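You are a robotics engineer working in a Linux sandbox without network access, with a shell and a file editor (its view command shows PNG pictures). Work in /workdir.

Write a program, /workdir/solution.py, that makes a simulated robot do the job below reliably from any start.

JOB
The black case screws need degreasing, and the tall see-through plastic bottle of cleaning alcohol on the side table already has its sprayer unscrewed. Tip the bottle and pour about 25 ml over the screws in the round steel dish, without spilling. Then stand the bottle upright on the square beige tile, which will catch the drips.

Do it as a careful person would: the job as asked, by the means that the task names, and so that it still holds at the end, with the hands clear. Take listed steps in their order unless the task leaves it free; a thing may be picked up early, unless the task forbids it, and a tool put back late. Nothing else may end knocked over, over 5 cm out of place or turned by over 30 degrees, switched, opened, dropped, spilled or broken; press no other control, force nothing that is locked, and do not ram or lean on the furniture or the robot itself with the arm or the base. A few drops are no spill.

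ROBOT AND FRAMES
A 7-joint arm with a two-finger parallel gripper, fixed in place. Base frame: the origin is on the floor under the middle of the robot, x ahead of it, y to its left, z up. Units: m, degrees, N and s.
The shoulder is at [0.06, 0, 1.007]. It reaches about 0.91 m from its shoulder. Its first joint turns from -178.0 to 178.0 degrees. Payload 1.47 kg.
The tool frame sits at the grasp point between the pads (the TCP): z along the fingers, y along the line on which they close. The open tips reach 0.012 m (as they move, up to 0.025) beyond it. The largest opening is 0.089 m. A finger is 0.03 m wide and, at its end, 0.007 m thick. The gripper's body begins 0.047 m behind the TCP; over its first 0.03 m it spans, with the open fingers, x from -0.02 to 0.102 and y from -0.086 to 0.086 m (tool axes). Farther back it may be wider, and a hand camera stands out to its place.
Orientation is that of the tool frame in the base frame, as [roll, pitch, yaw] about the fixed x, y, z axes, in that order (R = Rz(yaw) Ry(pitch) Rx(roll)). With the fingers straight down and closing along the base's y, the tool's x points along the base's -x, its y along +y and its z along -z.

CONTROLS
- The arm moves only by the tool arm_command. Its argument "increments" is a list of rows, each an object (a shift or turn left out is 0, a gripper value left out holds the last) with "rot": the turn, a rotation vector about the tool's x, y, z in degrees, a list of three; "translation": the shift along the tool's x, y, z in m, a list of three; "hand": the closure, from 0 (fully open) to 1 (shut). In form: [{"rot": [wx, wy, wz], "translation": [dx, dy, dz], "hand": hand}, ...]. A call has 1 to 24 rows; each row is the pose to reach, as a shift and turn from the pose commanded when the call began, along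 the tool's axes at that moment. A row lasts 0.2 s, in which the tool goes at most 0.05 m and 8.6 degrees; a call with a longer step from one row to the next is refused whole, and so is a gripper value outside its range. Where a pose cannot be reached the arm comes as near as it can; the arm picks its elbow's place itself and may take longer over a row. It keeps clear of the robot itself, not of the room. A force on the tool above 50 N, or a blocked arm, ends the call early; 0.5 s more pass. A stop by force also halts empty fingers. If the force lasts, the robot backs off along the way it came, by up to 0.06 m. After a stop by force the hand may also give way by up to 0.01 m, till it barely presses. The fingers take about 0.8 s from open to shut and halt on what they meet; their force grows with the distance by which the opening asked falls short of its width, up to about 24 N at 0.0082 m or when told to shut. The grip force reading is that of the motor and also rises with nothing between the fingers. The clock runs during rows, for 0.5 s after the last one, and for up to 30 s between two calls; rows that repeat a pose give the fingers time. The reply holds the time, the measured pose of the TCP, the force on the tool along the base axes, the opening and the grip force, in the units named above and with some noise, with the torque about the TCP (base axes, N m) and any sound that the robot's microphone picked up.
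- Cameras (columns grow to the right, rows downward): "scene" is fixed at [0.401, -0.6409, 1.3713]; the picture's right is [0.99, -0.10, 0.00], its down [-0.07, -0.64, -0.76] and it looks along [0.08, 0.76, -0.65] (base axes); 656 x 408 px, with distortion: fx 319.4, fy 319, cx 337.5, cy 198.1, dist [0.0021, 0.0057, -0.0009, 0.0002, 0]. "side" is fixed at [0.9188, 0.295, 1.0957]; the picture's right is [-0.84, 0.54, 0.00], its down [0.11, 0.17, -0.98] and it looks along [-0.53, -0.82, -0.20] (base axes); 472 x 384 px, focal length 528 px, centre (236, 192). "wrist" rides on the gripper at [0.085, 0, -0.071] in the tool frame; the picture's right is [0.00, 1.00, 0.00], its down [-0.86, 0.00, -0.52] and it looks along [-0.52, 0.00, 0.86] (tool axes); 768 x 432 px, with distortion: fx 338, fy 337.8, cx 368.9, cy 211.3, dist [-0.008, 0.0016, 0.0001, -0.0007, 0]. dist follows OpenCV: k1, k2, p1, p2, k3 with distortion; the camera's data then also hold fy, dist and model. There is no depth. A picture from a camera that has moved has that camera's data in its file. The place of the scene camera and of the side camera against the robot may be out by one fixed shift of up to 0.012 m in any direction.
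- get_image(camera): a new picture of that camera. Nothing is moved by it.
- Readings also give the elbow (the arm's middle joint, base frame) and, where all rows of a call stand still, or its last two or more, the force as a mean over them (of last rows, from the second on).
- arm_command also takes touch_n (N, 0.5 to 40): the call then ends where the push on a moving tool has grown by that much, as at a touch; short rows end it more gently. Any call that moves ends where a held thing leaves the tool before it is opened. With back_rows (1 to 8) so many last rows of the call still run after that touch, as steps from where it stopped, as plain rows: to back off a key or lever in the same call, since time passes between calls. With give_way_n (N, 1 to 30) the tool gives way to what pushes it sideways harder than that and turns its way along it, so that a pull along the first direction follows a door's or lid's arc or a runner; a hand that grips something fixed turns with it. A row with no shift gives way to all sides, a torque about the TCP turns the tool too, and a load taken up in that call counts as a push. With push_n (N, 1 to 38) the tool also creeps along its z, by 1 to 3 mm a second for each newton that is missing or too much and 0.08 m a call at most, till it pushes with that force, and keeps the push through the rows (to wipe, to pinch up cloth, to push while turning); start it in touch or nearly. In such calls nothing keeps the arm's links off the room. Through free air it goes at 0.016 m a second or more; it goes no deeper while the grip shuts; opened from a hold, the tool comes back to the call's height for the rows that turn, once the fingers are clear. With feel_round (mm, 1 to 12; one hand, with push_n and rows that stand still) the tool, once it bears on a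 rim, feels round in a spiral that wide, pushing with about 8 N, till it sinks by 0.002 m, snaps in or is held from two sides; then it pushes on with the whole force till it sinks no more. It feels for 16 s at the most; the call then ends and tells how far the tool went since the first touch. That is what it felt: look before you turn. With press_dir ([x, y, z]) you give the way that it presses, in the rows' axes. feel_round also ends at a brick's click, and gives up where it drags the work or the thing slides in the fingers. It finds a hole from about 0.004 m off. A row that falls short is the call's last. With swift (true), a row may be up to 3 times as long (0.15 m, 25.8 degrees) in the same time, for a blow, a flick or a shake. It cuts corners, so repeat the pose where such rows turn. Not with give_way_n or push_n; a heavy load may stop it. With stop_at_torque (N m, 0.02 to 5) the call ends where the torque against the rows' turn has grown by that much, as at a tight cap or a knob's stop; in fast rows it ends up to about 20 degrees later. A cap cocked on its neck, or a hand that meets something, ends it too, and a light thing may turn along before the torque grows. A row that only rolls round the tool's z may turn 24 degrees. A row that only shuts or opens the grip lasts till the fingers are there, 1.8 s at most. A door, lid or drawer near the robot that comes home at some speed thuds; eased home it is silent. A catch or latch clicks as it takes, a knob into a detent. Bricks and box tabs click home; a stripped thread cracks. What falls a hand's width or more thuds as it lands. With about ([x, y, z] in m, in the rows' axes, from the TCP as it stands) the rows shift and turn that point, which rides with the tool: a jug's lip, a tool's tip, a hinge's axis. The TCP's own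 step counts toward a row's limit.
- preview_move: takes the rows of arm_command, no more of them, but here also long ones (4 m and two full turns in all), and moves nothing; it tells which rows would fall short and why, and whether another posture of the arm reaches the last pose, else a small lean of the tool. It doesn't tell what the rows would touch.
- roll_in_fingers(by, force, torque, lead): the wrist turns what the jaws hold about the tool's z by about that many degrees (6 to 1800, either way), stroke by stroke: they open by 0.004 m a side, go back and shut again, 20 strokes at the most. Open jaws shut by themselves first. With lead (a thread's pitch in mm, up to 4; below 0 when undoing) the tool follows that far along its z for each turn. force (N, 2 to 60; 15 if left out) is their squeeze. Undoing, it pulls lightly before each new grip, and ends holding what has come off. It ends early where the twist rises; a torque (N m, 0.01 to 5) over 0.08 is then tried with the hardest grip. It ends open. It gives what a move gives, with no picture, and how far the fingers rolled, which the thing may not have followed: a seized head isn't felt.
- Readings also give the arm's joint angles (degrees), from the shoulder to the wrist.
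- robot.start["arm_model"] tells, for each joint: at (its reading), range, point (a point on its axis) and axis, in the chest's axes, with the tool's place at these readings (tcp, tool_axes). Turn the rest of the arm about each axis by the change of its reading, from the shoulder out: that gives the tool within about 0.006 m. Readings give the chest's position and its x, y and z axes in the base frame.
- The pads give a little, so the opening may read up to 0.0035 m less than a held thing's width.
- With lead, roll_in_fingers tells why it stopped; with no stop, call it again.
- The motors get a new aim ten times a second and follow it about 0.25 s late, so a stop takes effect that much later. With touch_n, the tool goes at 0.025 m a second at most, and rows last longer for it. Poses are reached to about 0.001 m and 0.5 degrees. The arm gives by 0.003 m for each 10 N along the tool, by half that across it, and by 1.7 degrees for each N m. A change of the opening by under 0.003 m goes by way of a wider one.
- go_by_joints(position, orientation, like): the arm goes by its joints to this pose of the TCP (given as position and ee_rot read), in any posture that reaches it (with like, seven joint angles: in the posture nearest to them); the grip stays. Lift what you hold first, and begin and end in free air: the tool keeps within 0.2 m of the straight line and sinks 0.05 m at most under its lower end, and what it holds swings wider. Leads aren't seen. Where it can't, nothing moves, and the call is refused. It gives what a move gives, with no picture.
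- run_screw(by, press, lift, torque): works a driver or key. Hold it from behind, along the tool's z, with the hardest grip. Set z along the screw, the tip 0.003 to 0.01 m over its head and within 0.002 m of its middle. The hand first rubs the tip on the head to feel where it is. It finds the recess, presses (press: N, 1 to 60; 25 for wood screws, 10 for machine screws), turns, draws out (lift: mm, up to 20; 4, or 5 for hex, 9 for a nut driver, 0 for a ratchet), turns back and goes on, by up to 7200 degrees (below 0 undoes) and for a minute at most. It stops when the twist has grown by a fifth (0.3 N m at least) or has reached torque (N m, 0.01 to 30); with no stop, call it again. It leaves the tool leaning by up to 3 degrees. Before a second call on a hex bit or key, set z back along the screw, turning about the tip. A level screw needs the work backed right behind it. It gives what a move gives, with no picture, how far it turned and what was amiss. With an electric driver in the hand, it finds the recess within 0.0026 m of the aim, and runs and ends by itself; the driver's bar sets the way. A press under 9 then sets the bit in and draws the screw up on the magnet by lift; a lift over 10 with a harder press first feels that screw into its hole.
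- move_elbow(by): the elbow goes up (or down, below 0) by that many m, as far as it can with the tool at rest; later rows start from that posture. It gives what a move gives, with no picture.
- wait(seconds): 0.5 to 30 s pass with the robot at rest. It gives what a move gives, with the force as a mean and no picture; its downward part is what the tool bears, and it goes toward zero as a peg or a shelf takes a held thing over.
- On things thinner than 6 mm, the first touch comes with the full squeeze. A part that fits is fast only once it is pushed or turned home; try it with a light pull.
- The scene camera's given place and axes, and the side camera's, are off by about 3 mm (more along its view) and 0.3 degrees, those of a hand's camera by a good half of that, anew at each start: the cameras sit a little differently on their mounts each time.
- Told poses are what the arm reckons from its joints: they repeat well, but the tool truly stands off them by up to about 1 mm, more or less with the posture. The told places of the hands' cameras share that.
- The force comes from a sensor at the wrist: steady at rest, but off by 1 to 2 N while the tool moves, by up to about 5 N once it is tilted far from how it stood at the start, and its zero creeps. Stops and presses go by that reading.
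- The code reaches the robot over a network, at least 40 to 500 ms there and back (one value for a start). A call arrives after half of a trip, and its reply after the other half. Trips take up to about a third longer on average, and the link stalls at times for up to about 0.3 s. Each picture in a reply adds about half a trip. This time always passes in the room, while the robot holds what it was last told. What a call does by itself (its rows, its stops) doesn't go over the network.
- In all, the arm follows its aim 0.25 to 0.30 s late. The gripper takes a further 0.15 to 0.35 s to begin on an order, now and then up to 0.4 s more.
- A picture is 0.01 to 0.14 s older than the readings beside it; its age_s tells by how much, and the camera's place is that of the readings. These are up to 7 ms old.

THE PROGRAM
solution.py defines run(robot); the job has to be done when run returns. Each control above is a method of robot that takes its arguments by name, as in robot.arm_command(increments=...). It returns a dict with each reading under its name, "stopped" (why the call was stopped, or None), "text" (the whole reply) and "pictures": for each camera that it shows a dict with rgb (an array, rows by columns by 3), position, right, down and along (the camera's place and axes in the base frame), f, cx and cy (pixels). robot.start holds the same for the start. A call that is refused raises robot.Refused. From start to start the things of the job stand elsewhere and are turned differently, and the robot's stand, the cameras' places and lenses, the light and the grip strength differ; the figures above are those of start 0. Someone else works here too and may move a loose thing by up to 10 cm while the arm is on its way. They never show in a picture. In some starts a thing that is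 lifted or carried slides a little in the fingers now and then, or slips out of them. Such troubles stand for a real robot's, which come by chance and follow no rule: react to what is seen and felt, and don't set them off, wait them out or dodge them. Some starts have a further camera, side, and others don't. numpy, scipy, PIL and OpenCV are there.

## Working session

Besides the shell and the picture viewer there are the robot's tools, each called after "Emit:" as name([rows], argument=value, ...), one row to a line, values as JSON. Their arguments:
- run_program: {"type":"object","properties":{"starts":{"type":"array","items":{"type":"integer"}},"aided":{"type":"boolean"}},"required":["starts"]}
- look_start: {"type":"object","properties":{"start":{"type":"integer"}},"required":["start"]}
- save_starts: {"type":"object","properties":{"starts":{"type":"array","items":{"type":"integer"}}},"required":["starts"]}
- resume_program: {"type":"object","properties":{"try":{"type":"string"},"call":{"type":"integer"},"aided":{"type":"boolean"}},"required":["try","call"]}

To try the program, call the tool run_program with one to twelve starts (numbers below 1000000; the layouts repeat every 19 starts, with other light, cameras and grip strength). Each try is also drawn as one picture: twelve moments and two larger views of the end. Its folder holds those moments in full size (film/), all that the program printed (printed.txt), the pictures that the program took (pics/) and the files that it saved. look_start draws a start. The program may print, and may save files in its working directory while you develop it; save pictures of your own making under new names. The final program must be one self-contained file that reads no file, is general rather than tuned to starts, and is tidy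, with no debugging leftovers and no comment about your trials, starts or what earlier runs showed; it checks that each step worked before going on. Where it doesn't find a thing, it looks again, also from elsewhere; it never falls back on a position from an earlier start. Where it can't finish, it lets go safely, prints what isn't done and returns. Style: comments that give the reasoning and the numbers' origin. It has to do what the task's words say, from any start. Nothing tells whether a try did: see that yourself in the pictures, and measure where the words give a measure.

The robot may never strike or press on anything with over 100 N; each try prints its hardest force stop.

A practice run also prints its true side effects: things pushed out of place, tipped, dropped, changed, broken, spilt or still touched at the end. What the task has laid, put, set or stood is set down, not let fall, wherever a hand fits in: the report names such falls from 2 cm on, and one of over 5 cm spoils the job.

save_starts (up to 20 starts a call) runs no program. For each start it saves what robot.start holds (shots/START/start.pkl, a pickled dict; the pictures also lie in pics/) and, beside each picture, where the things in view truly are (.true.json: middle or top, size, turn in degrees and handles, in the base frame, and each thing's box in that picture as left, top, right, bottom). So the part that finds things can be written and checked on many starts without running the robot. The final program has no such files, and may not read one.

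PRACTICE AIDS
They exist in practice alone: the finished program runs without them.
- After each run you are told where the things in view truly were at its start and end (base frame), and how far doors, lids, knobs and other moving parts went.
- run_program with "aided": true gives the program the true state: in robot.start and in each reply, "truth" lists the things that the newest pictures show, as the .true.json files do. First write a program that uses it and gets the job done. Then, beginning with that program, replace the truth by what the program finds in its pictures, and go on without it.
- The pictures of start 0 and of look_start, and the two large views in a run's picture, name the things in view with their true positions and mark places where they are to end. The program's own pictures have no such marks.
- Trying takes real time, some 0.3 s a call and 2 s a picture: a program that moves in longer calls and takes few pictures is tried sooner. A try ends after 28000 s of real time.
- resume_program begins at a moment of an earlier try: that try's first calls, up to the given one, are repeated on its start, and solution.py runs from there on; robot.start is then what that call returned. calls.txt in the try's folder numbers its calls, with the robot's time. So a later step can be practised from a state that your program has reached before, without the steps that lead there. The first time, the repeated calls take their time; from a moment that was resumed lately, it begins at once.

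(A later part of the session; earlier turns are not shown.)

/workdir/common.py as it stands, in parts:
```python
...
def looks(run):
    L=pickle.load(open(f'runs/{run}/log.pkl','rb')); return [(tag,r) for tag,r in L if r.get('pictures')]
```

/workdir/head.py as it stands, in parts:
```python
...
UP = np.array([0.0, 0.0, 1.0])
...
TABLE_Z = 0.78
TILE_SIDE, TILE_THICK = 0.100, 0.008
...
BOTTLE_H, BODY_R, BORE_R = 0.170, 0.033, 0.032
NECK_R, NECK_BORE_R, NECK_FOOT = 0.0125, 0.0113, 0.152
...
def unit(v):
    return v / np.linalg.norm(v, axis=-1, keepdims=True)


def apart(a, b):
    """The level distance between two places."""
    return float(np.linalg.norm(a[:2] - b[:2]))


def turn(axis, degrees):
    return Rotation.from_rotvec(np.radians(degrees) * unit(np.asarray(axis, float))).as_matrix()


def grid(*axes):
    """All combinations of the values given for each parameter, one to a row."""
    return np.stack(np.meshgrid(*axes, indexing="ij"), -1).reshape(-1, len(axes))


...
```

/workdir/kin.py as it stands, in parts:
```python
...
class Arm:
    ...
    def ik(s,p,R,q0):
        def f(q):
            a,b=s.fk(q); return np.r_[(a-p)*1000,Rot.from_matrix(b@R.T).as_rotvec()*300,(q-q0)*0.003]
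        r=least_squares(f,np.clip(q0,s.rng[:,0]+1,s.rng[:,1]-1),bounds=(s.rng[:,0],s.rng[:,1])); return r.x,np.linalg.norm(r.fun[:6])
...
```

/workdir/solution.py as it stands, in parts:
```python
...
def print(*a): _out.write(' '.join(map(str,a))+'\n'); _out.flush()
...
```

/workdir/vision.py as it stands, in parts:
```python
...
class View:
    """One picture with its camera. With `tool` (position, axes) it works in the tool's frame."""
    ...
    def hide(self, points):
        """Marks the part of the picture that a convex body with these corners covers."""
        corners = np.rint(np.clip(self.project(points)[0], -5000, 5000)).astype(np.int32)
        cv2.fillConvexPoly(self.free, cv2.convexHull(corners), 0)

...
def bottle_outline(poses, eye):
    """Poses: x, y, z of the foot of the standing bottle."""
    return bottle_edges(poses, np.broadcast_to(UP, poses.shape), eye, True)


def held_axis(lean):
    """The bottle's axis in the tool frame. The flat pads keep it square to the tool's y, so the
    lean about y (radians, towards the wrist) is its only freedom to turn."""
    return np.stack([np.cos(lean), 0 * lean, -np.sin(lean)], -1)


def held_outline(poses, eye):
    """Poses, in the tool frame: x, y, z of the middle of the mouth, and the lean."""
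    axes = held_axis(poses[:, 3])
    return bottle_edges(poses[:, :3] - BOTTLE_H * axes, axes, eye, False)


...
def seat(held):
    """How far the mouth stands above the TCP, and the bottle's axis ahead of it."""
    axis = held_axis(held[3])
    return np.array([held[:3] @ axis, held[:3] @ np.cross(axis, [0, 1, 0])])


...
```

View /tmp/m.png

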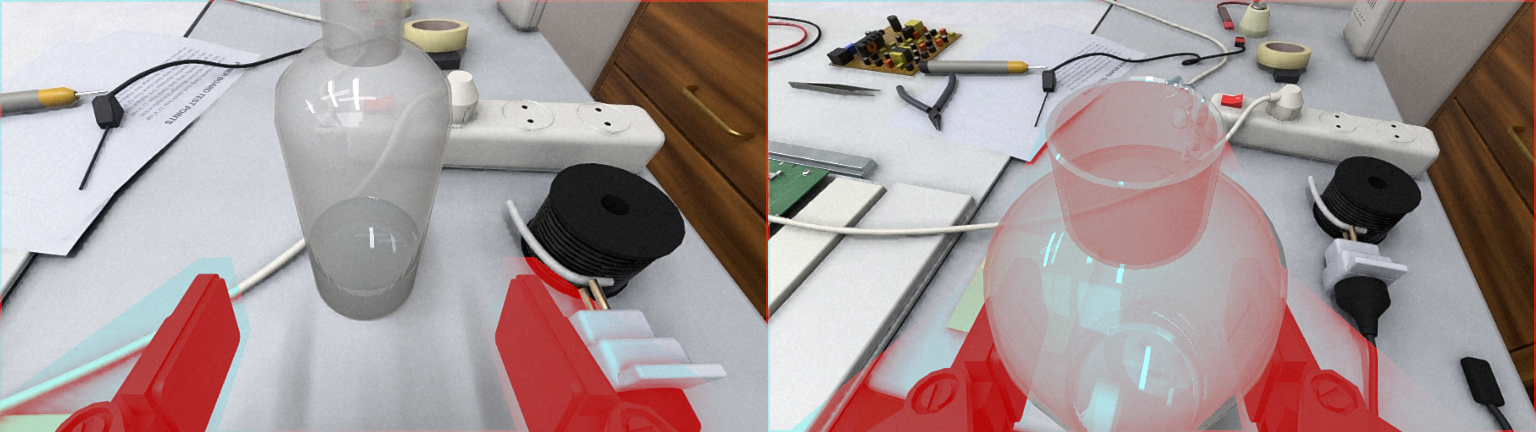

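```bash
cd /workdir && cat > control.py <<'EOF'
# ---------------------------------------------------------------------------------------------
# Moving
# ---------------------------------------------------------------------------------------------

SHOULDER = np.array([0.06, 0.0, 0.0])  # on the floor, under the first joint
MOST_ROWS = 24


class Trouble(Exception):
    """A step that failed and could not be mended."""


class Dropped(Exception):
    """The bottle has left the fingers."""


def heading(azimuth):
    return turn(UP, azimuth)[:, 0]


def bearing(place):
    """The azimuth of a place, seen from the shoulder."""
    x, y = place[:2] - SHOULDER[:2]
    return float(np.degrees(np.arctan2(y, x)))


def around_shoulder(azimuth, radius, z):
    return SHOULDER + radius * heading(azimuth) + z * UP


def hand_axes(azimuth, pitch):
    """Fingers pointing along `azimuth` and `pitch` below level, with the camera on top."""
    return turn(UP, azimuth) @ turn([0, 1, 0], pitch) @ [[0, 0, 1], [0, -1, 0], [1, 0, 0]]


class Arm:
    """Moves to poses of the base frame. A pose is the TCP's position and the tool's axes."""

    def __init__(self, robot):
        self.robot, self.reading, self.closure = robot, robot.start, 0.0
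        self.holding = False
        self.aim = self.pose()  # rows count from the commanded pose, so that is kept track of

    def pose(self):
        axes = Rotation.from_euler("xyz", self.reading["ee_rot"], degrees=True).as_matrix()
        return np.array(self.reading["position"]), axes

    def width(self):
        return self.reading["gripper_width"]

    def take(self, reading):
        self.reading = reading
        if self.holding and self.width() < 1.2 * NECK_R:
            self.holding = False
            raise Dropped()

    def follow(self, poses, **options):
        """Runs through the poses, one to a row. Tells whether it got through without a stop."""
        for first in range(0, len(poses), MOST_ROWS):
            batch, (origin, frame) = poses[first:first + MOST_ROWS], self.aim
            rows = [{"translation": (frame.T @ (position - origin)).tolist(),
                     "rot": Rotation.from_matrix(frame.T @ axes).as_rotvec(degrees=True).tolist(),
                     "hand": self.closure} for position, axes in batch]
            self.reading = self.robot.arm_command(increments=rows, **options)
            arrived = (not self.reading["stopped"]
                       and np.linalg.norm(self.pose()[0] - batch[-1][0]) < 0.008)
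            self.aim = batch[-1] if arrived else self.pose()
            self.take(self.reading)
            if not arrived:
                return False
        return True

    def line(self, position, axes=None, step=0.025, twist=5):
        """A straight way from the commanded pose, in rows of at most `step` and `twist`."""
        origin, frame = self.aim
        swing = Rotation.from_matrix((frame if axes is None else axes) @ frame.T).as_rotvec()
        count = int(np.ceil(max(np.linalg.norm(position - origin) / step,
                                np.degrees(np.linalg.norm(swing)) / twist, 1)))
        return [(origin + share * (position - origin),
                 Rotation.from_rotvec(share * swing).as_matrix() @ frame)
                for share in np.arange(1, count + 1) / count]

    def go(self, poses):
        """Follows a way that is meant to be free."""
        if not self.follow(poses):
            raise Trouble(f"the arm was held up ({self.reading['stopped'] or 'out of reach'})")

    def move(self, *target, **pace):
        self.go(self.line(*target, **pace))

    def grip(self, closure):
        self.closure, self.holding = closure, False
        self.follow([self.aim] * 2)

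    def wait(self, seconds):
        self.take(self.robot.wait(seconds=seconds))

    def picture(self):
        return self.robot.get_image(camera="wrist")["pictures"]["wrist"]

    def change_posture(self, position, axes, like):
        angles = Rotation.from_matrix(axes).as_euler("xyz", degrees=True)
        self.take(self.robot.go_by_joints(position=position.tolist(), orientation=angles.tolist(),
                                          like=like))
        self.aim = self.pose()
        if np.linalg.norm(self.aim[0] - position) > 0.02:
            raise Trouble("the arm could not take up its working posture")


# ---------------------------------------------------------------------------------------------
# The job
# ---------------------------------------------------------------------------------------------

WANTED_ML = 25.0
SHORT_ML = 2.5  # less than this is not topped up: the level is only read to about 1.5 ml

# The liquid runs until its surface is down at the lip, so the tilt sets how much stays in. From
# level readings of this bottle: 114 ml stay at 93.7 degrees, and 12.4 ml less for each degree more.
KNOWN_TILT, KNOWN_ML, ML_PER_DEGREE = 93.7, 114.0, 12.4
DRAIN_SECONDS = 6.5  # by then the stream has dwindled to drops
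LOOK_TILT = 70.0     # the dish is well in view of the wrist camera
BRINK_AHEAD = 4.0    # the last look at the grip comes this many degrees before the flow begins

# The bottle is gripped a little above its middle, where the body is still straight and the
# camera looks down on the mouth. The fingers point down enough to keep the wrist off the table.
GRIP_HEIGHT, GRIP_PITCH, GRIP_AHEAD = 0.095, 20.0, 0.003
# The pads are 0.03 m wide, and the shoulder begins 0.034 m above the grip. After a slide of more
# than this, down or outwards, a second one could lose the bottle.
MOST_SLIDE = np.array([0.009, 0.007])
MOST_LEAN = 10.0
LOW, HIGH = 0.03, 0.055  # the foot's height over a clear place, and on the way over the dish's rim

# The hand tips the bottle to its right and a little forward: a pure roll would put the lower
# finger's knuckle, 0.086 m from the TCP, on the table. It is yawed so that the wrist stays in front
# of the shoulder. The lip is 0.04 m over the rim, and short of the middle by the stream's throw.
POUR_YAW, POUR_SIDE = -50.0, -58.0
LIP_HEIGHT, LIP_SHORT = 0.065, 0.012

# A fit is the share of the outline that lies on edges. For each thing: its finder, a fit that
# clutter does not reach, and a lower one that will do where the thing was last seen.
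FINDERS = {"tile": (find_tile, 0.66, 0.5), "dish": (find_dish, 0.45, 0.35),
           "bottle": (find_bottle, 0.45, 0.35)}
MOVED_AT_MOST = 0.13  # someone may move a thing by 0.1 m; the rest is for the first sighting's error


def tilt_for(ml_left):
    return KNOWN_TILT + (KNOWN_ML - ml_left) / ML_PER_DEGREE


class Job:
    def __init__(self, robot):
        self.arm = Arm(robot)
        self.places = {}       # where each thing was last seen to stand
        self.held = None       # the bottle's pose in the hand, as the camera sees it
        self.first_held = self.true_axis = self.foot_error = None  # noted on closing the fingers
        self.full = {}         # level readings before pouring, by the way that they were taken
        self.poured = 0.0
        self.extra_tilt = 0.0  # what this bottle has turned out to need beyond tilt_for
        self.on_tile = False

    # ----- looking

    def view(self, picture=None):
        """A view of the room, without the parts that the fingers and the held bottle cover."""
        view = View(picture or self.arm.picture())
        position, axes = self.arm.pose()
        half = self.arm.width() / 2
        # The corners of a finger, from its tip back to the knuckle.
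        finger = np.vstack([grid([-0.016, 0.016], [half, half + 0.008], [0.015]),
                            grid([-0.02, 0.02], [half, half + 0.02], [-0.047])])
        for side in (-1, 1):
            view.hide(position + (finger * [1, side, 1]) @ axes.T)
        if self.arm.holding:
            outline = held_outline(self.held[None], axes.T @ (view.origin - position))[0][0]
            view.hide(position + outline @ axes.T)
        return view

    def sight(self, name, view, middle=None, radius=MOVED_AT_MOST):
        """Looks for a thing round `middle`, or where it last was, and notes its place if found."""
        find, anywhere, in_place = FINDERS[name]
        last = self.places.get(name)
        pose, fit = find(view, last if middle is None else middle, radius)
        if pose is None:
            return False
        stayed = last is not None and apart(pose, last) < 0.008
        in_dish = name != "dish" and "dish" in self.places and apart(pose, self.places["dish"]) < 0.05
        if fit < (in_place if stayed else anywhere) or in_dish:
            return False
        self.places[name] = np.r_[pose[:2], TABLE_Z]
        if name == "bottle":
            self.seen_foot = pose
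        return True

    def find_things(self):
        """Turns the camera to the front, finds the table by its tile or dish, and surveys it."""
        arm = self.arm
        # Swinging round the shoulder to straight ahead keeps clear of furniture at the side.
        position, axes = arm.aim
        begin = np.array([bearing(position), apart(position, SHOULDER), position[2]])
        way = np.linspace(begin, [0, 0.42, 1.13], int(abs(begin[0]) / 5) + 5)[1:]
        arm.go([(around_shoulder(*place), axes) for place in way])
        # The elbow up and the wrist unrolled leave the most room for the pouring roll.
        arm.change_posture(around_shoulder(0, 0.45, 1.12), hand_axes(-25, 30),
                           [10.0, 0.0, 0.0, 125.0, 35.0, -10.0, -20.0])
        anchor = None
        for azimuth in (0, -20, -40, -60, -30, 0, 25, 50):
            axes = hand_axes(azimuth + (25 if azimuth > 0 else -25), 30)
            way = arm.line(around_shoulder(azimuth, 0.45, 1.12), axes)
            if len(way) > 1 and not arm.follow(way, touch_n=10):
                continue
            view = self.view()
            middle = view.origin + 0.4 * unit(view.axes[2] * [1, 1, 0])
            anchor = next((n for n in ("dish", "tile") if self.sight(n, view, middle, 0.5)), None)
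            if anchor:
                break
        else:
            raise Trouble("neither the dish nor the tile was found")
        self.survey(self.places[anchor], ("dish", "tile", "bottle"))

    def survey(self, middle, names):
        """Looks at the table from above its near edge, from several places if need be."""
        missing = list(names)
        for shift, yaw, z in ((3, -5, 1.10), (12, -20, 1.10), (0, 10, 1.06), (3, -5, 1.18)):
            azimuth = bearing(middle) + shift
            radius = np.clip(apart(middle, SHOULDER) - 0.14, 0.42, 0.5)
            self.arm.move(around_shoulder(azimuth, radius, z), hand_axes(azimuth + yaw, 30))
            view = self.view()
            missing = [name for name in missing if not self.sight(name, view, middle, 0.35)]
            if not missing:
                return
        raise Trouble(f"the {missing[0]} was not found")

    def stand_off(self, place, back, height, pitch):
        """Brings the open hand in front of a standing bottle and looks."""
        azimuth = bearing(place)
        # Nearer to the shoulder than 0.37 m, the elbow would be at the end of its range.
        radius = max(apart(place, SHOULDER) - back, 0.37)
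        self.arm.move(around_shoulder(azimuth, radius, place[2] + height),
                      hand_axes(azimuth, pitch), step=0.02)
        return self.view()

    # ----- holding the bottle

    def pick_up(self, floor=TABLE_Z):
        """Closes in on the bottle by stages, with a look at each, and grips it."""
        for _ in range(6):
            if self.close_in(floor) and self.close_fingers(floor):
                return
            self.back_off()
        raise Trouble("the bottle could not be gripped")

    def close_in(self, floor):
        stages = ((0.19, 0.22, 25), (0.13, 0.15, GRIP_PITCH), (0.075, 0.10, GRIP_PITCH))
        for number, stage in enumerate(stages):
            aimed_at = np.r_[self.places["bottle"][:2], floor]
            view = self.stand_off(aimed_at, *stage)
            if not self.sight("bottle", view, aimed_at):
                if number == 0:
                    self.survey(aimed_at, ["bottle"])
                return False
            if apart(self.places["bottle"], aimed_at) > 0.015:
                return False
            if number == 1 and not self.poured:
                self.full["side"] = read_level(view, self.seen_foot, UP, False)
        return True

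    def close_fingers(self, floor):
        arm, place = self.arm, np.r_[self.places["bottle"][:2], floor]
        axes = hand_axes(bearing(place), GRIP_PITCH)
        position = place + GRIP_HEIGHT * UP - GRIP_AHEAD * heading(bearing(place))
        arm.move(position, axes, step=0.015)
        expected = np.r_[axes.T @ (place + BOTTLE_H * UP - position), np.radians(GRIP_PITCH)]
        held, fit = find_held(View(arm.picture(), arm.pose()), expected)
        if fit < 0.4 or np.linalg.norm(held[:3] - expected[:3]) > 0.008:
            return False
        arm.grip(1.0)
        picture = arm.picture()
        held, fit = find_held(View(picture, arm.pose()), held)
        if fit < 0.4 or abs(arm.width() - 2 * BODY_R) > 0.005:
            arm.grip(0.0)
            return False
        arm.holding, self.on_tile = True, False
        # The bottle still stands, so it is truly upright and at a known height. That takes the
        # camera's own error out of the tilt and of the foot's height from here on.
        self.held = self.first_held = held
        self.true_axis = arm.pose()[1].T @ UP
        self.foot_error = self.seen_foot_and_axis()[0][2] - floor
        if not self.poured:
            self.full["above"] = read_level(View(picture), *self.seen_foot_and_axis(), True)
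        return True

    def back_off(self):
        """Draws the open fingers straight back from the bottle, then up over its mouth."""
        position, axes = self.arm.aim
        if position[2] < TABLE_Z + BOTTLE_H + 0.02:
            ahead = unit(axes[:, 2] * [1, 1, 0])
            inside = (self.places["bottle"] - position) @ ahead
            position = position - max(0.07 - inside, 0) * ahead + 0.005 * UP
            self.arm.follow(self.arm.line(position, step=0.015))
            self.arm.move(np.r_[self.arm.aim[0][:2], TABLE_Z + BOTTLE_H + 0.03])

    def seen_foot_and_axis(self):
        position, axes = self.arm.pose()
        axis = axes @ held_axis(self.held[3])
        return position + axes @ self.held[:3] - BOTTLE_H * axis, axis

    def foot(self):
        return self.seen_foot_and_axis()[0] - self.foot_error * UP

    def lean_change(self):
        return float(np.degrees(self.held[3] - self.first_held[3]))

    def axis_in_hand(self):
        return turn([0, 1, 0], self.lean_change()) @ self.true_axis

    def tilt(self):
        return float(np.degrees(np.arccos(UP @ self.arm.pose()[1] @ self.axis_in_hand())))

    def upright(self, azimuth):
        """The tool's axes that hold the bottle upright."""
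        return hand_axes(azimuth, GRIP_PITCH + self.lean_change())

    def watch_grip(self, noise):
        """Looks how the bottle sits. Returns the picture, and whether the mouth has shifted by
        more than `noise`; only then is the new pose believed."""
        picture = self.arm.picture()
        held, fit = find_held(View(picture, self.arm.pose()), self.held)
        shifted = fit > 0.3 and np.linalg.norm((held - self.held)[[0, 2]]) > noise
        if shifted:
            self.held = held
        return picture, shifted

    def grip_is_poor(self):
        slide = np.abs(seat(self.held) - seat(self.first_held))
        return bool((slide > MOST_SLIDE).any() or abs(self.lean_change()) > MOST_LEAN)

    def carry(self, place, height, step=0.02):
        """Holds the bottle upright with its foot `height` over `place`."""
        axes = self.upright(bearing(place))
        mouth = place + (height + self.foot_error + BOTTLE_H) * UP
        self.arm.move(mouth - axes @ self.held[:3], axes, step=step, twist=3)

    def put_down(self, place):
        """Lowers the bottle from above `place` until it is felt and seen to stand, and lets go."""
        arm, touched = self.arm, False
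        for _ in range(6):
            self.watch_grip(0.0015)
            gap = self.foot()[2] - place[2]
            if (touched or gap < -0.001) and abs(gap) < 0.005 and self.tilt() < 3:
                self.places["bottle"] = np.r_[self.foot()[:2], TABLE_Z]
                arm.grip(0.0)
                self.back_off()
                return
            height = float(np.clip(gap, 0.004, 0.012))
            self.carry(place, height, step=0.01)
            # 2.5 N is just above the force reading's noise while the arm moves.
            way = arm.line(arm.aim[0] - (height + 0.006) * UP, step=0.002)
            touched = not arm.follow(way, touch_n=2.5)
        raise Trouble("the bottle did not come to stand where it was lowered")

    def lift_securely(self):
        """Ends with the bottle upright just above its place, in a grip that is good for pouring.
        After a slip, it is stood down and gripped anew. Returns the last picture."""
        for _ in range(10):
            if not self.arm.holding:
                self.pick_up()
            self.carry(self.places["bottle"], LOW, step=0.01)
            picture, _ = self.watch_grip(0.0005)
            if self.grip_is_poor():
                self.put_down(self.places["bottle"])
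            elif self.tilt() < 1.5:
                return picture
        raise Trouble("the bottle keeps slipping in the fingers")

    # ----- pouring

    def pouring_pose(self, tilt):
        """The tool's pose on the way from upright over the bottle's place (0) to over the dish."""
        home, dish = self.places["bottle"], self.places["dish"]
        share = min(tilt / LOOK_TILT, 1.0)
        share = share * share * (3 - 2 * share)
        azimuth = bearing(home) + share * (bearing(dish) + POUR_YAW - bearing(home))
        towards = heading(azimuth + POUR_SIDE)
        tipping = turn(np.cross(UP, towards), tilt)
        axes = tipping @ self.upright(azimuth)
        # The foot's lowest edge rises to its carrying height and stays there until the lip is down.
        clearance = LOW + (HIGH - 0.005 - LOW) * min(tilt / 15, 1.0)
        sine, cosine = np.sin(np.radians(tilt)), np.cos(np.radians(tilt))
        lip_height = max(clearance + BOTTLE_H * cosine + (BODY_R - NECK_R) * sine, LIP_HEIGHT)
        mouth = dish + lip_height * UP - LIP_SHORT * towards - NECK_R * tipping @ towards
        position = mouth - axes @ self.held[:3]
        start = home - self.upright(bearing(home)) @ self.held[:3]
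        position[:2] = start[:2] + share * (position[:2] - start[:2])
        return position, axes

    def tip(self, begin, end, pace):
        """Tips the bottle by `pace` degrees a row, or slower where the way is long."""
        count = int(np.ceil(abs(end - begin) / pace))
        way = [self.pouring_pose(tilt) for tilt in np.linspace(begin, end, max(count, 1) + 1)]
        self.arm.go(self.arm.line(*way[0], step=0.015, twist=3)[:-1] + way[1:])

    def aim_at_dish(self):
        """With the bottle half tipped: checks the grip, and follows the dish if it has moved."""
        for _ in range(3):
            picture, slipped = self.watch_grip(0.0035)
            if slipped:
                return False
            aimed_at = self.places["dish"]
            if not self.sight("dish", self.view(picture)) and not self.search_for_dish():
                raise Trouble("the dish was not found again")
            if apart(self.places["dish"], aimed_at) < 0.01:
                return True
            self.arm.move(*self.pouring_pose(LOOK_TILT), step=0.015)
        return False

    def search_for_dish(self):
        """Looks from higher up, and from either side, then comes back."""
        position, axes = self.arm.aim
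        ahead = heading(bearing(position))
        found = False
        for forward, left in ((0.0, -0.03), (-0.05, -0.08), (0.0, 0.1), (0.06, -0.05)):
            self.arm.move(position + 0.1 * UP + forward * ahead + left * np.cross(UP, ahead))
            found = self.sight("dish", self.view())
            if found:
                break
        self.arm.move(position, axes)
        return found

    def pour_once(self, goal):
        """Tips the bottle over the dish as far as `goal`, and brings it back upright. Returns the
        tool's axes during the pour, or None if a slip put a stop to it beforehand."""
        arm, tilt, poured_with = self.arm, LOOK_TILT, None
        self.tip(0, tilt, 3)
        if self.aim_at_dish():
            tilt = tilt_for(self.reference() - self.poured) - BRINK_AHEAD
            self.tip(LOOK_TILT, tilt, 1.5)
            if not self.watch_grip(0.0035)[1]:
                # The arm misses a commanded tilt by up to 0.6 degrees, or 7 ml, and liquid cannot
                # be taken back: so it stops short, and creeps on by what its readings say.
                for short in (0.8, 0.25, 0.0, 0.0):
                    more = goal - short - self.tilt()
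                    if more > 0.06:
                        self.tip(tilt, tilt + more, 0.7)
                        tilt += more
                arm.wait(DRAIN_SECONDS)
                poured_with = arm.pose()[1]
            self.tip(tilt, LOOK_TILT, 2)
            self.watch_grip(0.0035)
        self.tip(LOOK_TILT, 0, 3)
        return poured_with

    def reference(self):
        """The level before pouring. Of two readings that disagree, the higher tips the less."""
        above, side = self.full.get("above"), self.full.get("side")
        if above is None and side is None:
            raise Trouble("the liquid's level could not be read")
        return side if above is None or (side or 0) > above + 6 else above

    def measure_poured(self):
        for _ in range(3):
            self.arm.wait(1.0)  # the liquid stops rocking
            picture = self.lift_securely()
            level = read_level(View(picture), *self.seen_foot_and_axis(), True)
            if level is not None:
                return self.reference() - level
            self.put_down(self.places["bottle"])
        raise Trouble("the liquid's level could not be read after pouring")

    def pour(self):
        """Pours, reads the level, and tops up until the amount is right."""
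        for _ in range(8):
            self.lift_securely()
            poured_with = self.pour_once(tilt_for(self.reference() - WANTED_ML) + self.extra_tilt)
            if poured_with is None:
                continue
            self.watch_grip(0.0005)
            # A slip only ever lowers the tilt, so the grip as it is now gives the least it was.
            least = np.degrees(np.arccos(UP @ poured_with @ self.axis_in_hand()))
            self.poured = max(self.poured, 0.1)
            self.poured = max(self.measure_poured(), 0.1)
            if self.poured > WANTED_ML - SHORT_ML:
                return
            needed = least - tilt_for(self.reference() - self.poured)
            self.extra_tilt = float(np.clip(needed, self.extra_tilt, self.extra_tilt + 0.7))
        raise Trouble("the amount could not be reached")

    # ----- standing the bottle on the tile

    def look_for_tile(self):
        """The held bottle fills the middle of the picture, so the hand goes to the tile's right
        and nods, which shows the tile on the left."""
        tile = self.places["tile"]
        azimuth = bearing(tile)
        ahead, right = heading(azimuth), heading(azimuth - 90)
        for back, side, z in ((0.03, 0.185, 0.95), (0.03, 0.2, 1.05), (0.08, 0.1, 1.05),
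                              (-0.05, 0.15, 1.0), (0.0, 0.0, 1.05)):
            self.arm.move(tile * [1, 1, 0] - back * ahead + side * right + z * UP,
                          hand_axes(azimuth, 40), step=0.02, twist=3)
            if self.sight("tile", self.view(self.watch_grip(0.002)[0])):
                return
        raise Trouble("the tile was not found again")

    def stand_on_tile(self):
        self.carry(self.foot() * [1, 1, 0] + TABLE_Z * UP, HIGH)
        self.look_for_tile()
        top = self.places["tile"] + TILE_THICK * UP
        self.carry(top, HIGH - TILE_THICK)
        self.put_down(top)

    def check_standing(self):
        """With the hand away: tells whether the bottle stands with its whole foot on the tile."""
        for back, height, pitch in ((0.13, 0.17, 25), (0.16, 0.24, 35)):
            top = self.places["bottle"] + TILE_THICK * UP
            view = self.stand_off(top, back, height, pitch)
            if self.sight("bottle", view, top):
                break
        else:
            raise Trouble("the bottle is not seen standing")
        level = read_level(view, self.seen_foot, UP, False)
        if level is not None and self.full.get("side"):
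            self.poured_by_side = self.full["side"] - level
        view.hide(bottle_outline(self.seen_foot[None], view.origin)[0][0])
        self.sight("tile", view)
        self.on_tile = apart(self.places["bottle"], self.places["tile"]) < TILE_SIDE / 2 - BODY_R
        return self.on_tile

    # ----- the whole

    def recover(self):
        """After the bottle has left the fingers: opens, rises, and looks whether it stands."""
        position = self.arm.aim[0]
        self.arm.grip(0.0)
        self.arm.move(np.r_[position[:2], max(position[2], TABLE_Z + BOTTLE_H + 0.08)])
        self.survey(np.r_[position[:2], TABLE_Z], ["bottle"])

    def do(self):
        self.find_things()
        floor = TABLE_Z
        for _ in range(4):
            try:
                if not self.arm.holding:
                    self.pick_up(floor)
                if self.poured <= WANTED_ML - SHORT_ML:
                    self.pour()
                self.stand_on_tile()
                if self.check_standing():
                    return
                floor = TABLE_Z + TILE_THICK / 2
            except Dropped:
                print("The bottle slipped out of the fingers.")
                self.recover()
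        raise Trouble("the bottle does not stay on the tile")

    def let_go_safely(self):
        """Stands a bottle that is still held back where it came from."""
        if self.arm.holding:
            position = self.arm.aim[0]
            self.arm.move(position + 0.03 * UP, self.upright(bearing(position)), step=0.01, twist=3)
            self.carry(self.places["bottle"], HIGH)
            self.put_down(self.places["bottle"])


def run(robot):
    job = Job(robot)
    try:
        job.do()
    except (Trouble, robot.Refused) as trouble:
        print(f"Not finished: {trouble}.")
        try:
            job.let_go_safely()
        except (Trouble, Dropped, robot.Refused) as more:
            print(f"The bottle could not be put back: {more or 'it slipped out'}.")
    print(f"Poured {job.poured:.1f} ml of the {WANTED_ML:.0f} ml asked for; "
          f"the bottle {'stands' if job.on_tile else 'is not'} on the tile.")
EOF
cat > dev.py <<'EOF'


# ---- development harness
import pickle, time, traceback
np.set_printoptions(precision=4,suppress=True,linewidth=200)
_out=open('notes.txt','w'); _LOG=[]
def note(*a): _out.write(' '.join(map(str,a))+'\n'); _out.flush()
class _Spy:
    def __init__(s,r): s.r=r; s.start=r.start; s.Refused=r.Refused; s.n=0
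    def __getattr__(s,name):
        f=getattr(s.r,name)
        def g(**kw):
            r=f(**kw); s.n+=1
            who='>'.join(x.name for x in traceback.extract_stack()[:-1] if x.name in Job.__dict__ and x.name!='do')
            _LOG.append((who,{k:v for k,v in r.items() if k!='pictures'},s.n))
            if 'position' in r: note(s.n,who,len(kw.get('increments',[])),'t',r['t'],r['position'],'F',r['wrist_force'],'w',r['gripper_width'],np.round(r['joint angles']).astype(int),(r['stopped'] or '')[:70])
            else:
                T={t['name']:t for t in r.get('truth',[])}
                note(s.n,who,'PIC',[(n[:6],T[n]['centre'],T[n]['tilt']) for n in('spray bottle','screw dish','ceramic tile') if n in T])
            return r
        return g
def _wrap(f,name,fmt):
    def g(*a,**k):
        t0=time.process_time(); r=f(*a,**k); note('   ##',name,fmt(r),'%.1fs'%(time.process_time()-t0)); return r
    return g
for _n in FINDERS: FINDERS[_n]=(_wrap(FINDERS[_n][0],_n,lambda r:(r[0],round(r[1],2))),)+FINDERS[_n][1:]
find_held=_wrap(find_held,'held',lambda r:((r[0]*[1e3,1e3,1e3,57.3]).round(1),(seat(r[0])*1e3).round(1),round(r[1],2)))
read_level=_wrap(read_level,'level',lambda r:r and round(r,1))
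_run=run
_tilt=Job.tilt
def _t(self):
    r=_tilt(self)
    if r>80: note('   ## tilt %.2f'%r)
    return r
Job.tilt=_t
def run(robot):
    try: _run(_Spy(robot))
    finally: pickle.dump(_LOG,open('log.pkl','wb'))
EOF
cat > build.sh <<'EOF'
#!/bin/sh
cd /workdir
if [ "$1" = dev ]; then cat head.py vision.py control.py dev.py > solution.py; else cat head.py vision.py control.py > solution.py; fi
python3 -m py_compile solution.py
EOF
chmod +x build.sh; ./build.sh dev; python3 - <<'EOF'
import os,sys; os.chdir('/workdir'); sys.path.insert(0,'.')
from kin import *
np.set_printoptions(precision=0,suppress=True)
for s in (0,4,8):
    A=Arm(start(s)); print(A.ik(np.array([.51,0,1.12]),level(-25,30),np.array([0,0,0,130,0,-10,0.])))
EOF
grep -h joints runs/005_start{2,3}/notes.txt | cut -c1-200
```

```text
(array([-35., -46.,  37., 152.,  -5.,  13.,  36.]), np.float64(0.00032024448246864096))
(array([-35., -46.,  37., 152.,  -5.,  13.,  36.]), np.float64(0.00031998062413693217))
(array([-35., -46.,  37., 152.,  -5.,  13.,  36.]), np.float64(0.0003203162217836562))
joints t 7.3 [0.51, 0.0005, 1.1203] [179.8, -59.9, -25.0] F [0.4, -0.6, 0.7] M [0.07, 0.13, 0.05] w 0.089 0.1 [-34.6, -46.0, 36.8, 151.3, -6.4, 13.1, 37.0]  []
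joints t 9.9 [0.4599, -0.2061, 1.1008] [179.8, -60.1, -37.0] F [0.1, -0.6, 0.6] M [0.09, 0.08, 0.05] w 0.089 0.1 [-46.0, -39.0, 20.4, 158.0, 0.5, 0.0, 14.0]  []
joints allow a turn about the tool's z of: [290.0, -290.0]
joints t 7.8 [0.5101, -0.0004, 1.1199] [179.6, -60.2, -24.5] F [1.8, 2.7, 1.1] M [-0.14, 0.26, -0.41] w 0.0888 0.0 [-34.4, -45.9, 36.4, 151.7, -7.2, 12.2, 37.3]  []
joints t 9.7 [0.4406, -0.2394, 1.0998] [-179.6, -60.1, -42.3] F [0.9, 4.1, 0.7] M [-0.25, 0.13, -0.47] w 0.0888 0.0 [-50.2, -38.8, 19.4, 158.2, -0.7, -0.4, 14.8]  []
joints allow a turn about the tool's z of: [290.0, -290.0]
```

```bash
cd /workdir && python3 - <<'EOF'
s=open('control.py').read()
def rep(a,b):
    global s
    assert s.count(a)==1,a
    s=s.replace(a,b)
rep('''    def change_posture(self, position, axes, like):
        angles''','''    def change_posture(self, position, axes):
        """Goes there with the elbow up and the wrist unrolled, which leaves room for the pour."""
        like = [bearing(position), -40.0, 0.0, 155.0, 0.0, 0.0, 0.0]
        angles''')
rep('''        # The elbow up and the wrist unrolled leave the most room for the pouring roll.
        arm.change_posture(around_shoulder(0, 0.45, 1.12), hand_axes(-25, 30),
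                           [10.0, 0.0, 0.0, 125.0, 35.0, -10.0, -20.0])
''','''        arm.change_posture(around_shoulder(0, 0.45, 1.12), hand_axes(-25, 30))
''')
rep('''        self.survey(self.places[anchor], ("dish", "tile", "bottle"))
''','''        arm.change_posture(*overlooks(self.places[anchor])[0])
        self.survey(self.places[anchor], ("dish", "tile", "bottle"))
''')
rep('''        for shift, yaw, z in ((3, -5, 1.10), (12, -20, 1.10), (0, 10, 1.06), (3, -5, 1.18)):
            azimuth = bearing(middle) + shift
            radius = np.clip(apart(middle, SHOULDER) - 0.14, 0.42, 0.5)
            self.arm.move(around_shoulder(azimuth, radius, z), hand_axes(azimuth + yaw, 30))
''','''        for pose in overlooks(middle):
            self.arm.move(*pose)
''')
rep('''class Job:
''','''def overlooks(middle):
    """Poses from which the wrist camera takes in the table round `middle`."""
    azimuth, radius = bearing(middle), np.clip(apart(middle, SHOULDER) - 0.16, 0.42, 0.5)
    return [(around_shoulder(azimuth + shift, radius, z), hand_axes(azimuth + shift + yaw, 33))
            for shift, yaw, z in ((6, -5, 1.10), (15, -20, 1.10), (0, 10, 1.06), (6, -5, 1.18))]


class Job:
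''')
open('control.py','w').write(s)
EOF
./build.sh dev
```

```text
(no output)
```

Emit:
run_program(starts=[3,6], aided=true)

```text
start 3: the program ran to its end; ended at 92 s after 46 calls; force stops 0; side effects: none; picture: runs/006_start3/film.png
truly, at the start (base frame, m): spray bottle middle [0.537, -0.495, 0.865], turned 135.0 degrees; screw dish middle [0.435, -0.366, 0.793], turned 126.0 degrees; ceramic tile middle [0.544, -0.304, 0.784], turned 135.0 degrees; black mains lead middle [0.29, -0.487, 0.787]; black plug middle [0.374, -0.517, 0.801], turned -45.0 degrees; back cover screw middle [0.424, -0.374, 0.79], turned 126.0 degrees; back cover screw middle [0.427, -0.354, 0.79], turned 126.0 degrees; appliance connector middle [0.293, -0.555, 0.785], turned 135.0 degrees; back cover screw middle [0.443, -0.377, 0.79], turned 126.0 degrees; travel adaptor middle [0.409, -0.552, 0.807], turned -45.0 degrees; back cover screw middle [0.446, -0.357, 0.79], turned 126.0 degrees; wire reel middle [0.448, -0.609, 0.806], turned 145.0 degrees
truly, at the end (base frame, m): spray bottle middle [0.546, -0.302, 0.873], turned 149.0 degrees; screw dish middle [0.435, -0.366, 0.793], turned 126.0 degrees; ceramic tile middle [0.544, -0.304, 0.784], turned 135.0 degrees; back cover screw middle [0.424, -0.374, 0.79], turned 126.0 degrees; back cover screw middle [0.443, -0.377, 0.79], turned 126.0 degrees; black plug middle [0.374, -0.517, 0.801], turned -45.0 degrees; black mains lead middle [0.29, -0.487, 0.787]; travel adaptor middle [0.409, -0.552, 0.807], turned -45.0 degrees; appliance connector middle [0.293, -0.555, 0.785], turned 135.0 degrees; wire reel middle [0.448, -0.609, 0.806], turned 145.0 degrees; power strip switch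 middle [0.618, -0.594, 0.826], turned to -12.0 degrees (shut -12.0, open 12.0); television plug middle [0.573, -0.633, 0.838], turned 131.0 degrees
truly, parts that move: power strip switch turns from -12 (shut) to 12 (open) degrees: -12 at the start, -12 to -12 on the way, -12 at the end; pliers handle turns from 0 (shut) to 14 (open) degrees: -0 at the start, -0 to -0 on the way, -0 at the end
Poured 25.9 ml of the 25 ml asked for; the bottle stands on the tile.

start 6: the program ran to its end; ended at 89 s after 68 calls; force stops 0; side effects: none; picture: runs/006_start6/film.png
truly, at the start (base frame, m): spray bottle middle [0.573, -0.46, 0.865], turned 135.0 degrees; screw dish middle [0.474, -0.402, 0.793], turned -71.0 degrees; ceramic tile middle [0.58, -0.269, 0.784], turned 135.0 degrees; back cover screw middle [0.47, -0.389, 0.79], turned -71.0 degrees; back cover screw middle [0.461, -0.407, 0.79], turned -71.0 degrees; back cover screw middle [0.488, -0.398, 0.79], turned -71.0 degrees; back cover screw middle [0.479, -0.416, 0.79], turned -71.0 degrees; black plug middle [0.409, -0.481, 0.801], turned -45.0 degrees; black mains lead middle [0.326, -0.451, 0.787]; travel adaptor middle [0.444, -0.516, 0.807], turned -45.0 degrees; appliance connector middle [0.329, -0.52, 0.785], turned 135.0 degrees; wire reel middle [0.483, -0.574, 0.806], turned 145.0 degrees; television plug middle [0.608, -0.598, 0.838], turned 131.0 degrees; power strip switch middle [0.653, -0.559, 0.826], turned to -12.0 degrees (shut -12.0, open 12.0); power strip middle [0.578, -0.624, 0.801], turned 131.0 degrees
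truly, at the end (base frame, m): spray bottle middle [0.574, -0.461, 0.865], turned 138.0 degrees; screw dish middle [0.474, -0.402, 0.793], turned -71.0 degrees; ceramic tile middle [0.58, -0.269, 0.784], turned 135.0 degrees; travel adaptor middle [0.444, -0.516, 0.807], turned -45.0 degrees; black plug middle [0.409, -0.481, 0.801], turned -45.0 degrees; wire reel middle [0.483, -0.574, 0.806], turned 145.0 degrees; television plug middle [0.608, -0.598, 0.838], turned 131.0 degrees; power strip switch middle [0.653, -0.559, 0.826], turned to -12.0 degrees (shut -12.0, open 12.0); black mains lead middle [0.326, -0.451, 0.787]; power strip middle [0.578, -0.624, 0.801], turned 131.0 degrees; appliance connector middle [0.329, -0.52, 0.785], turned 135.0 degrees; thermocouple probe middle [0.822, -0.386, 0.799], turned 148.0 degrees; ferrite core middle [0.701, -0.725, 0.787], turned 143.0 degrees; thermocouple lead middle [0.837, -0.595, 0.791]; test point sheet middle [0.902, -0.41, 0.788], its own corners [[1.065, -0.492, 0.786], [0.925, -0.23, 0.788], [0.74, -0.328, 0.788], [0.879, -0.59, 0.78]], 100% lying open; repair ticket middle [0.902, -0.375, 0.788], its own corners [[1.077, -0.425, 0.788], [0.89, -0.194, 0.788], [0.727, -0.326, 0.786], [0.914, -0.557, 0.781]], 100% lying open
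truly, parts that move: power strip switch turns from -12 (shut) to 12 (open) degrees: -12 at the start, -12 to -12 on the way, -12 at the end
solution.py:728: RuntimeWarning: invalid value encountered in arccos
  return float(np.degrees(np.arccos(UP @ self.arm.pose()[1] @ self.axis_in_hand())))
Not finished: the bottle keeps slipping in the fingers.
Poured 0.0 ml of the 25 ml asked for; the bottle is not on the tile.
```

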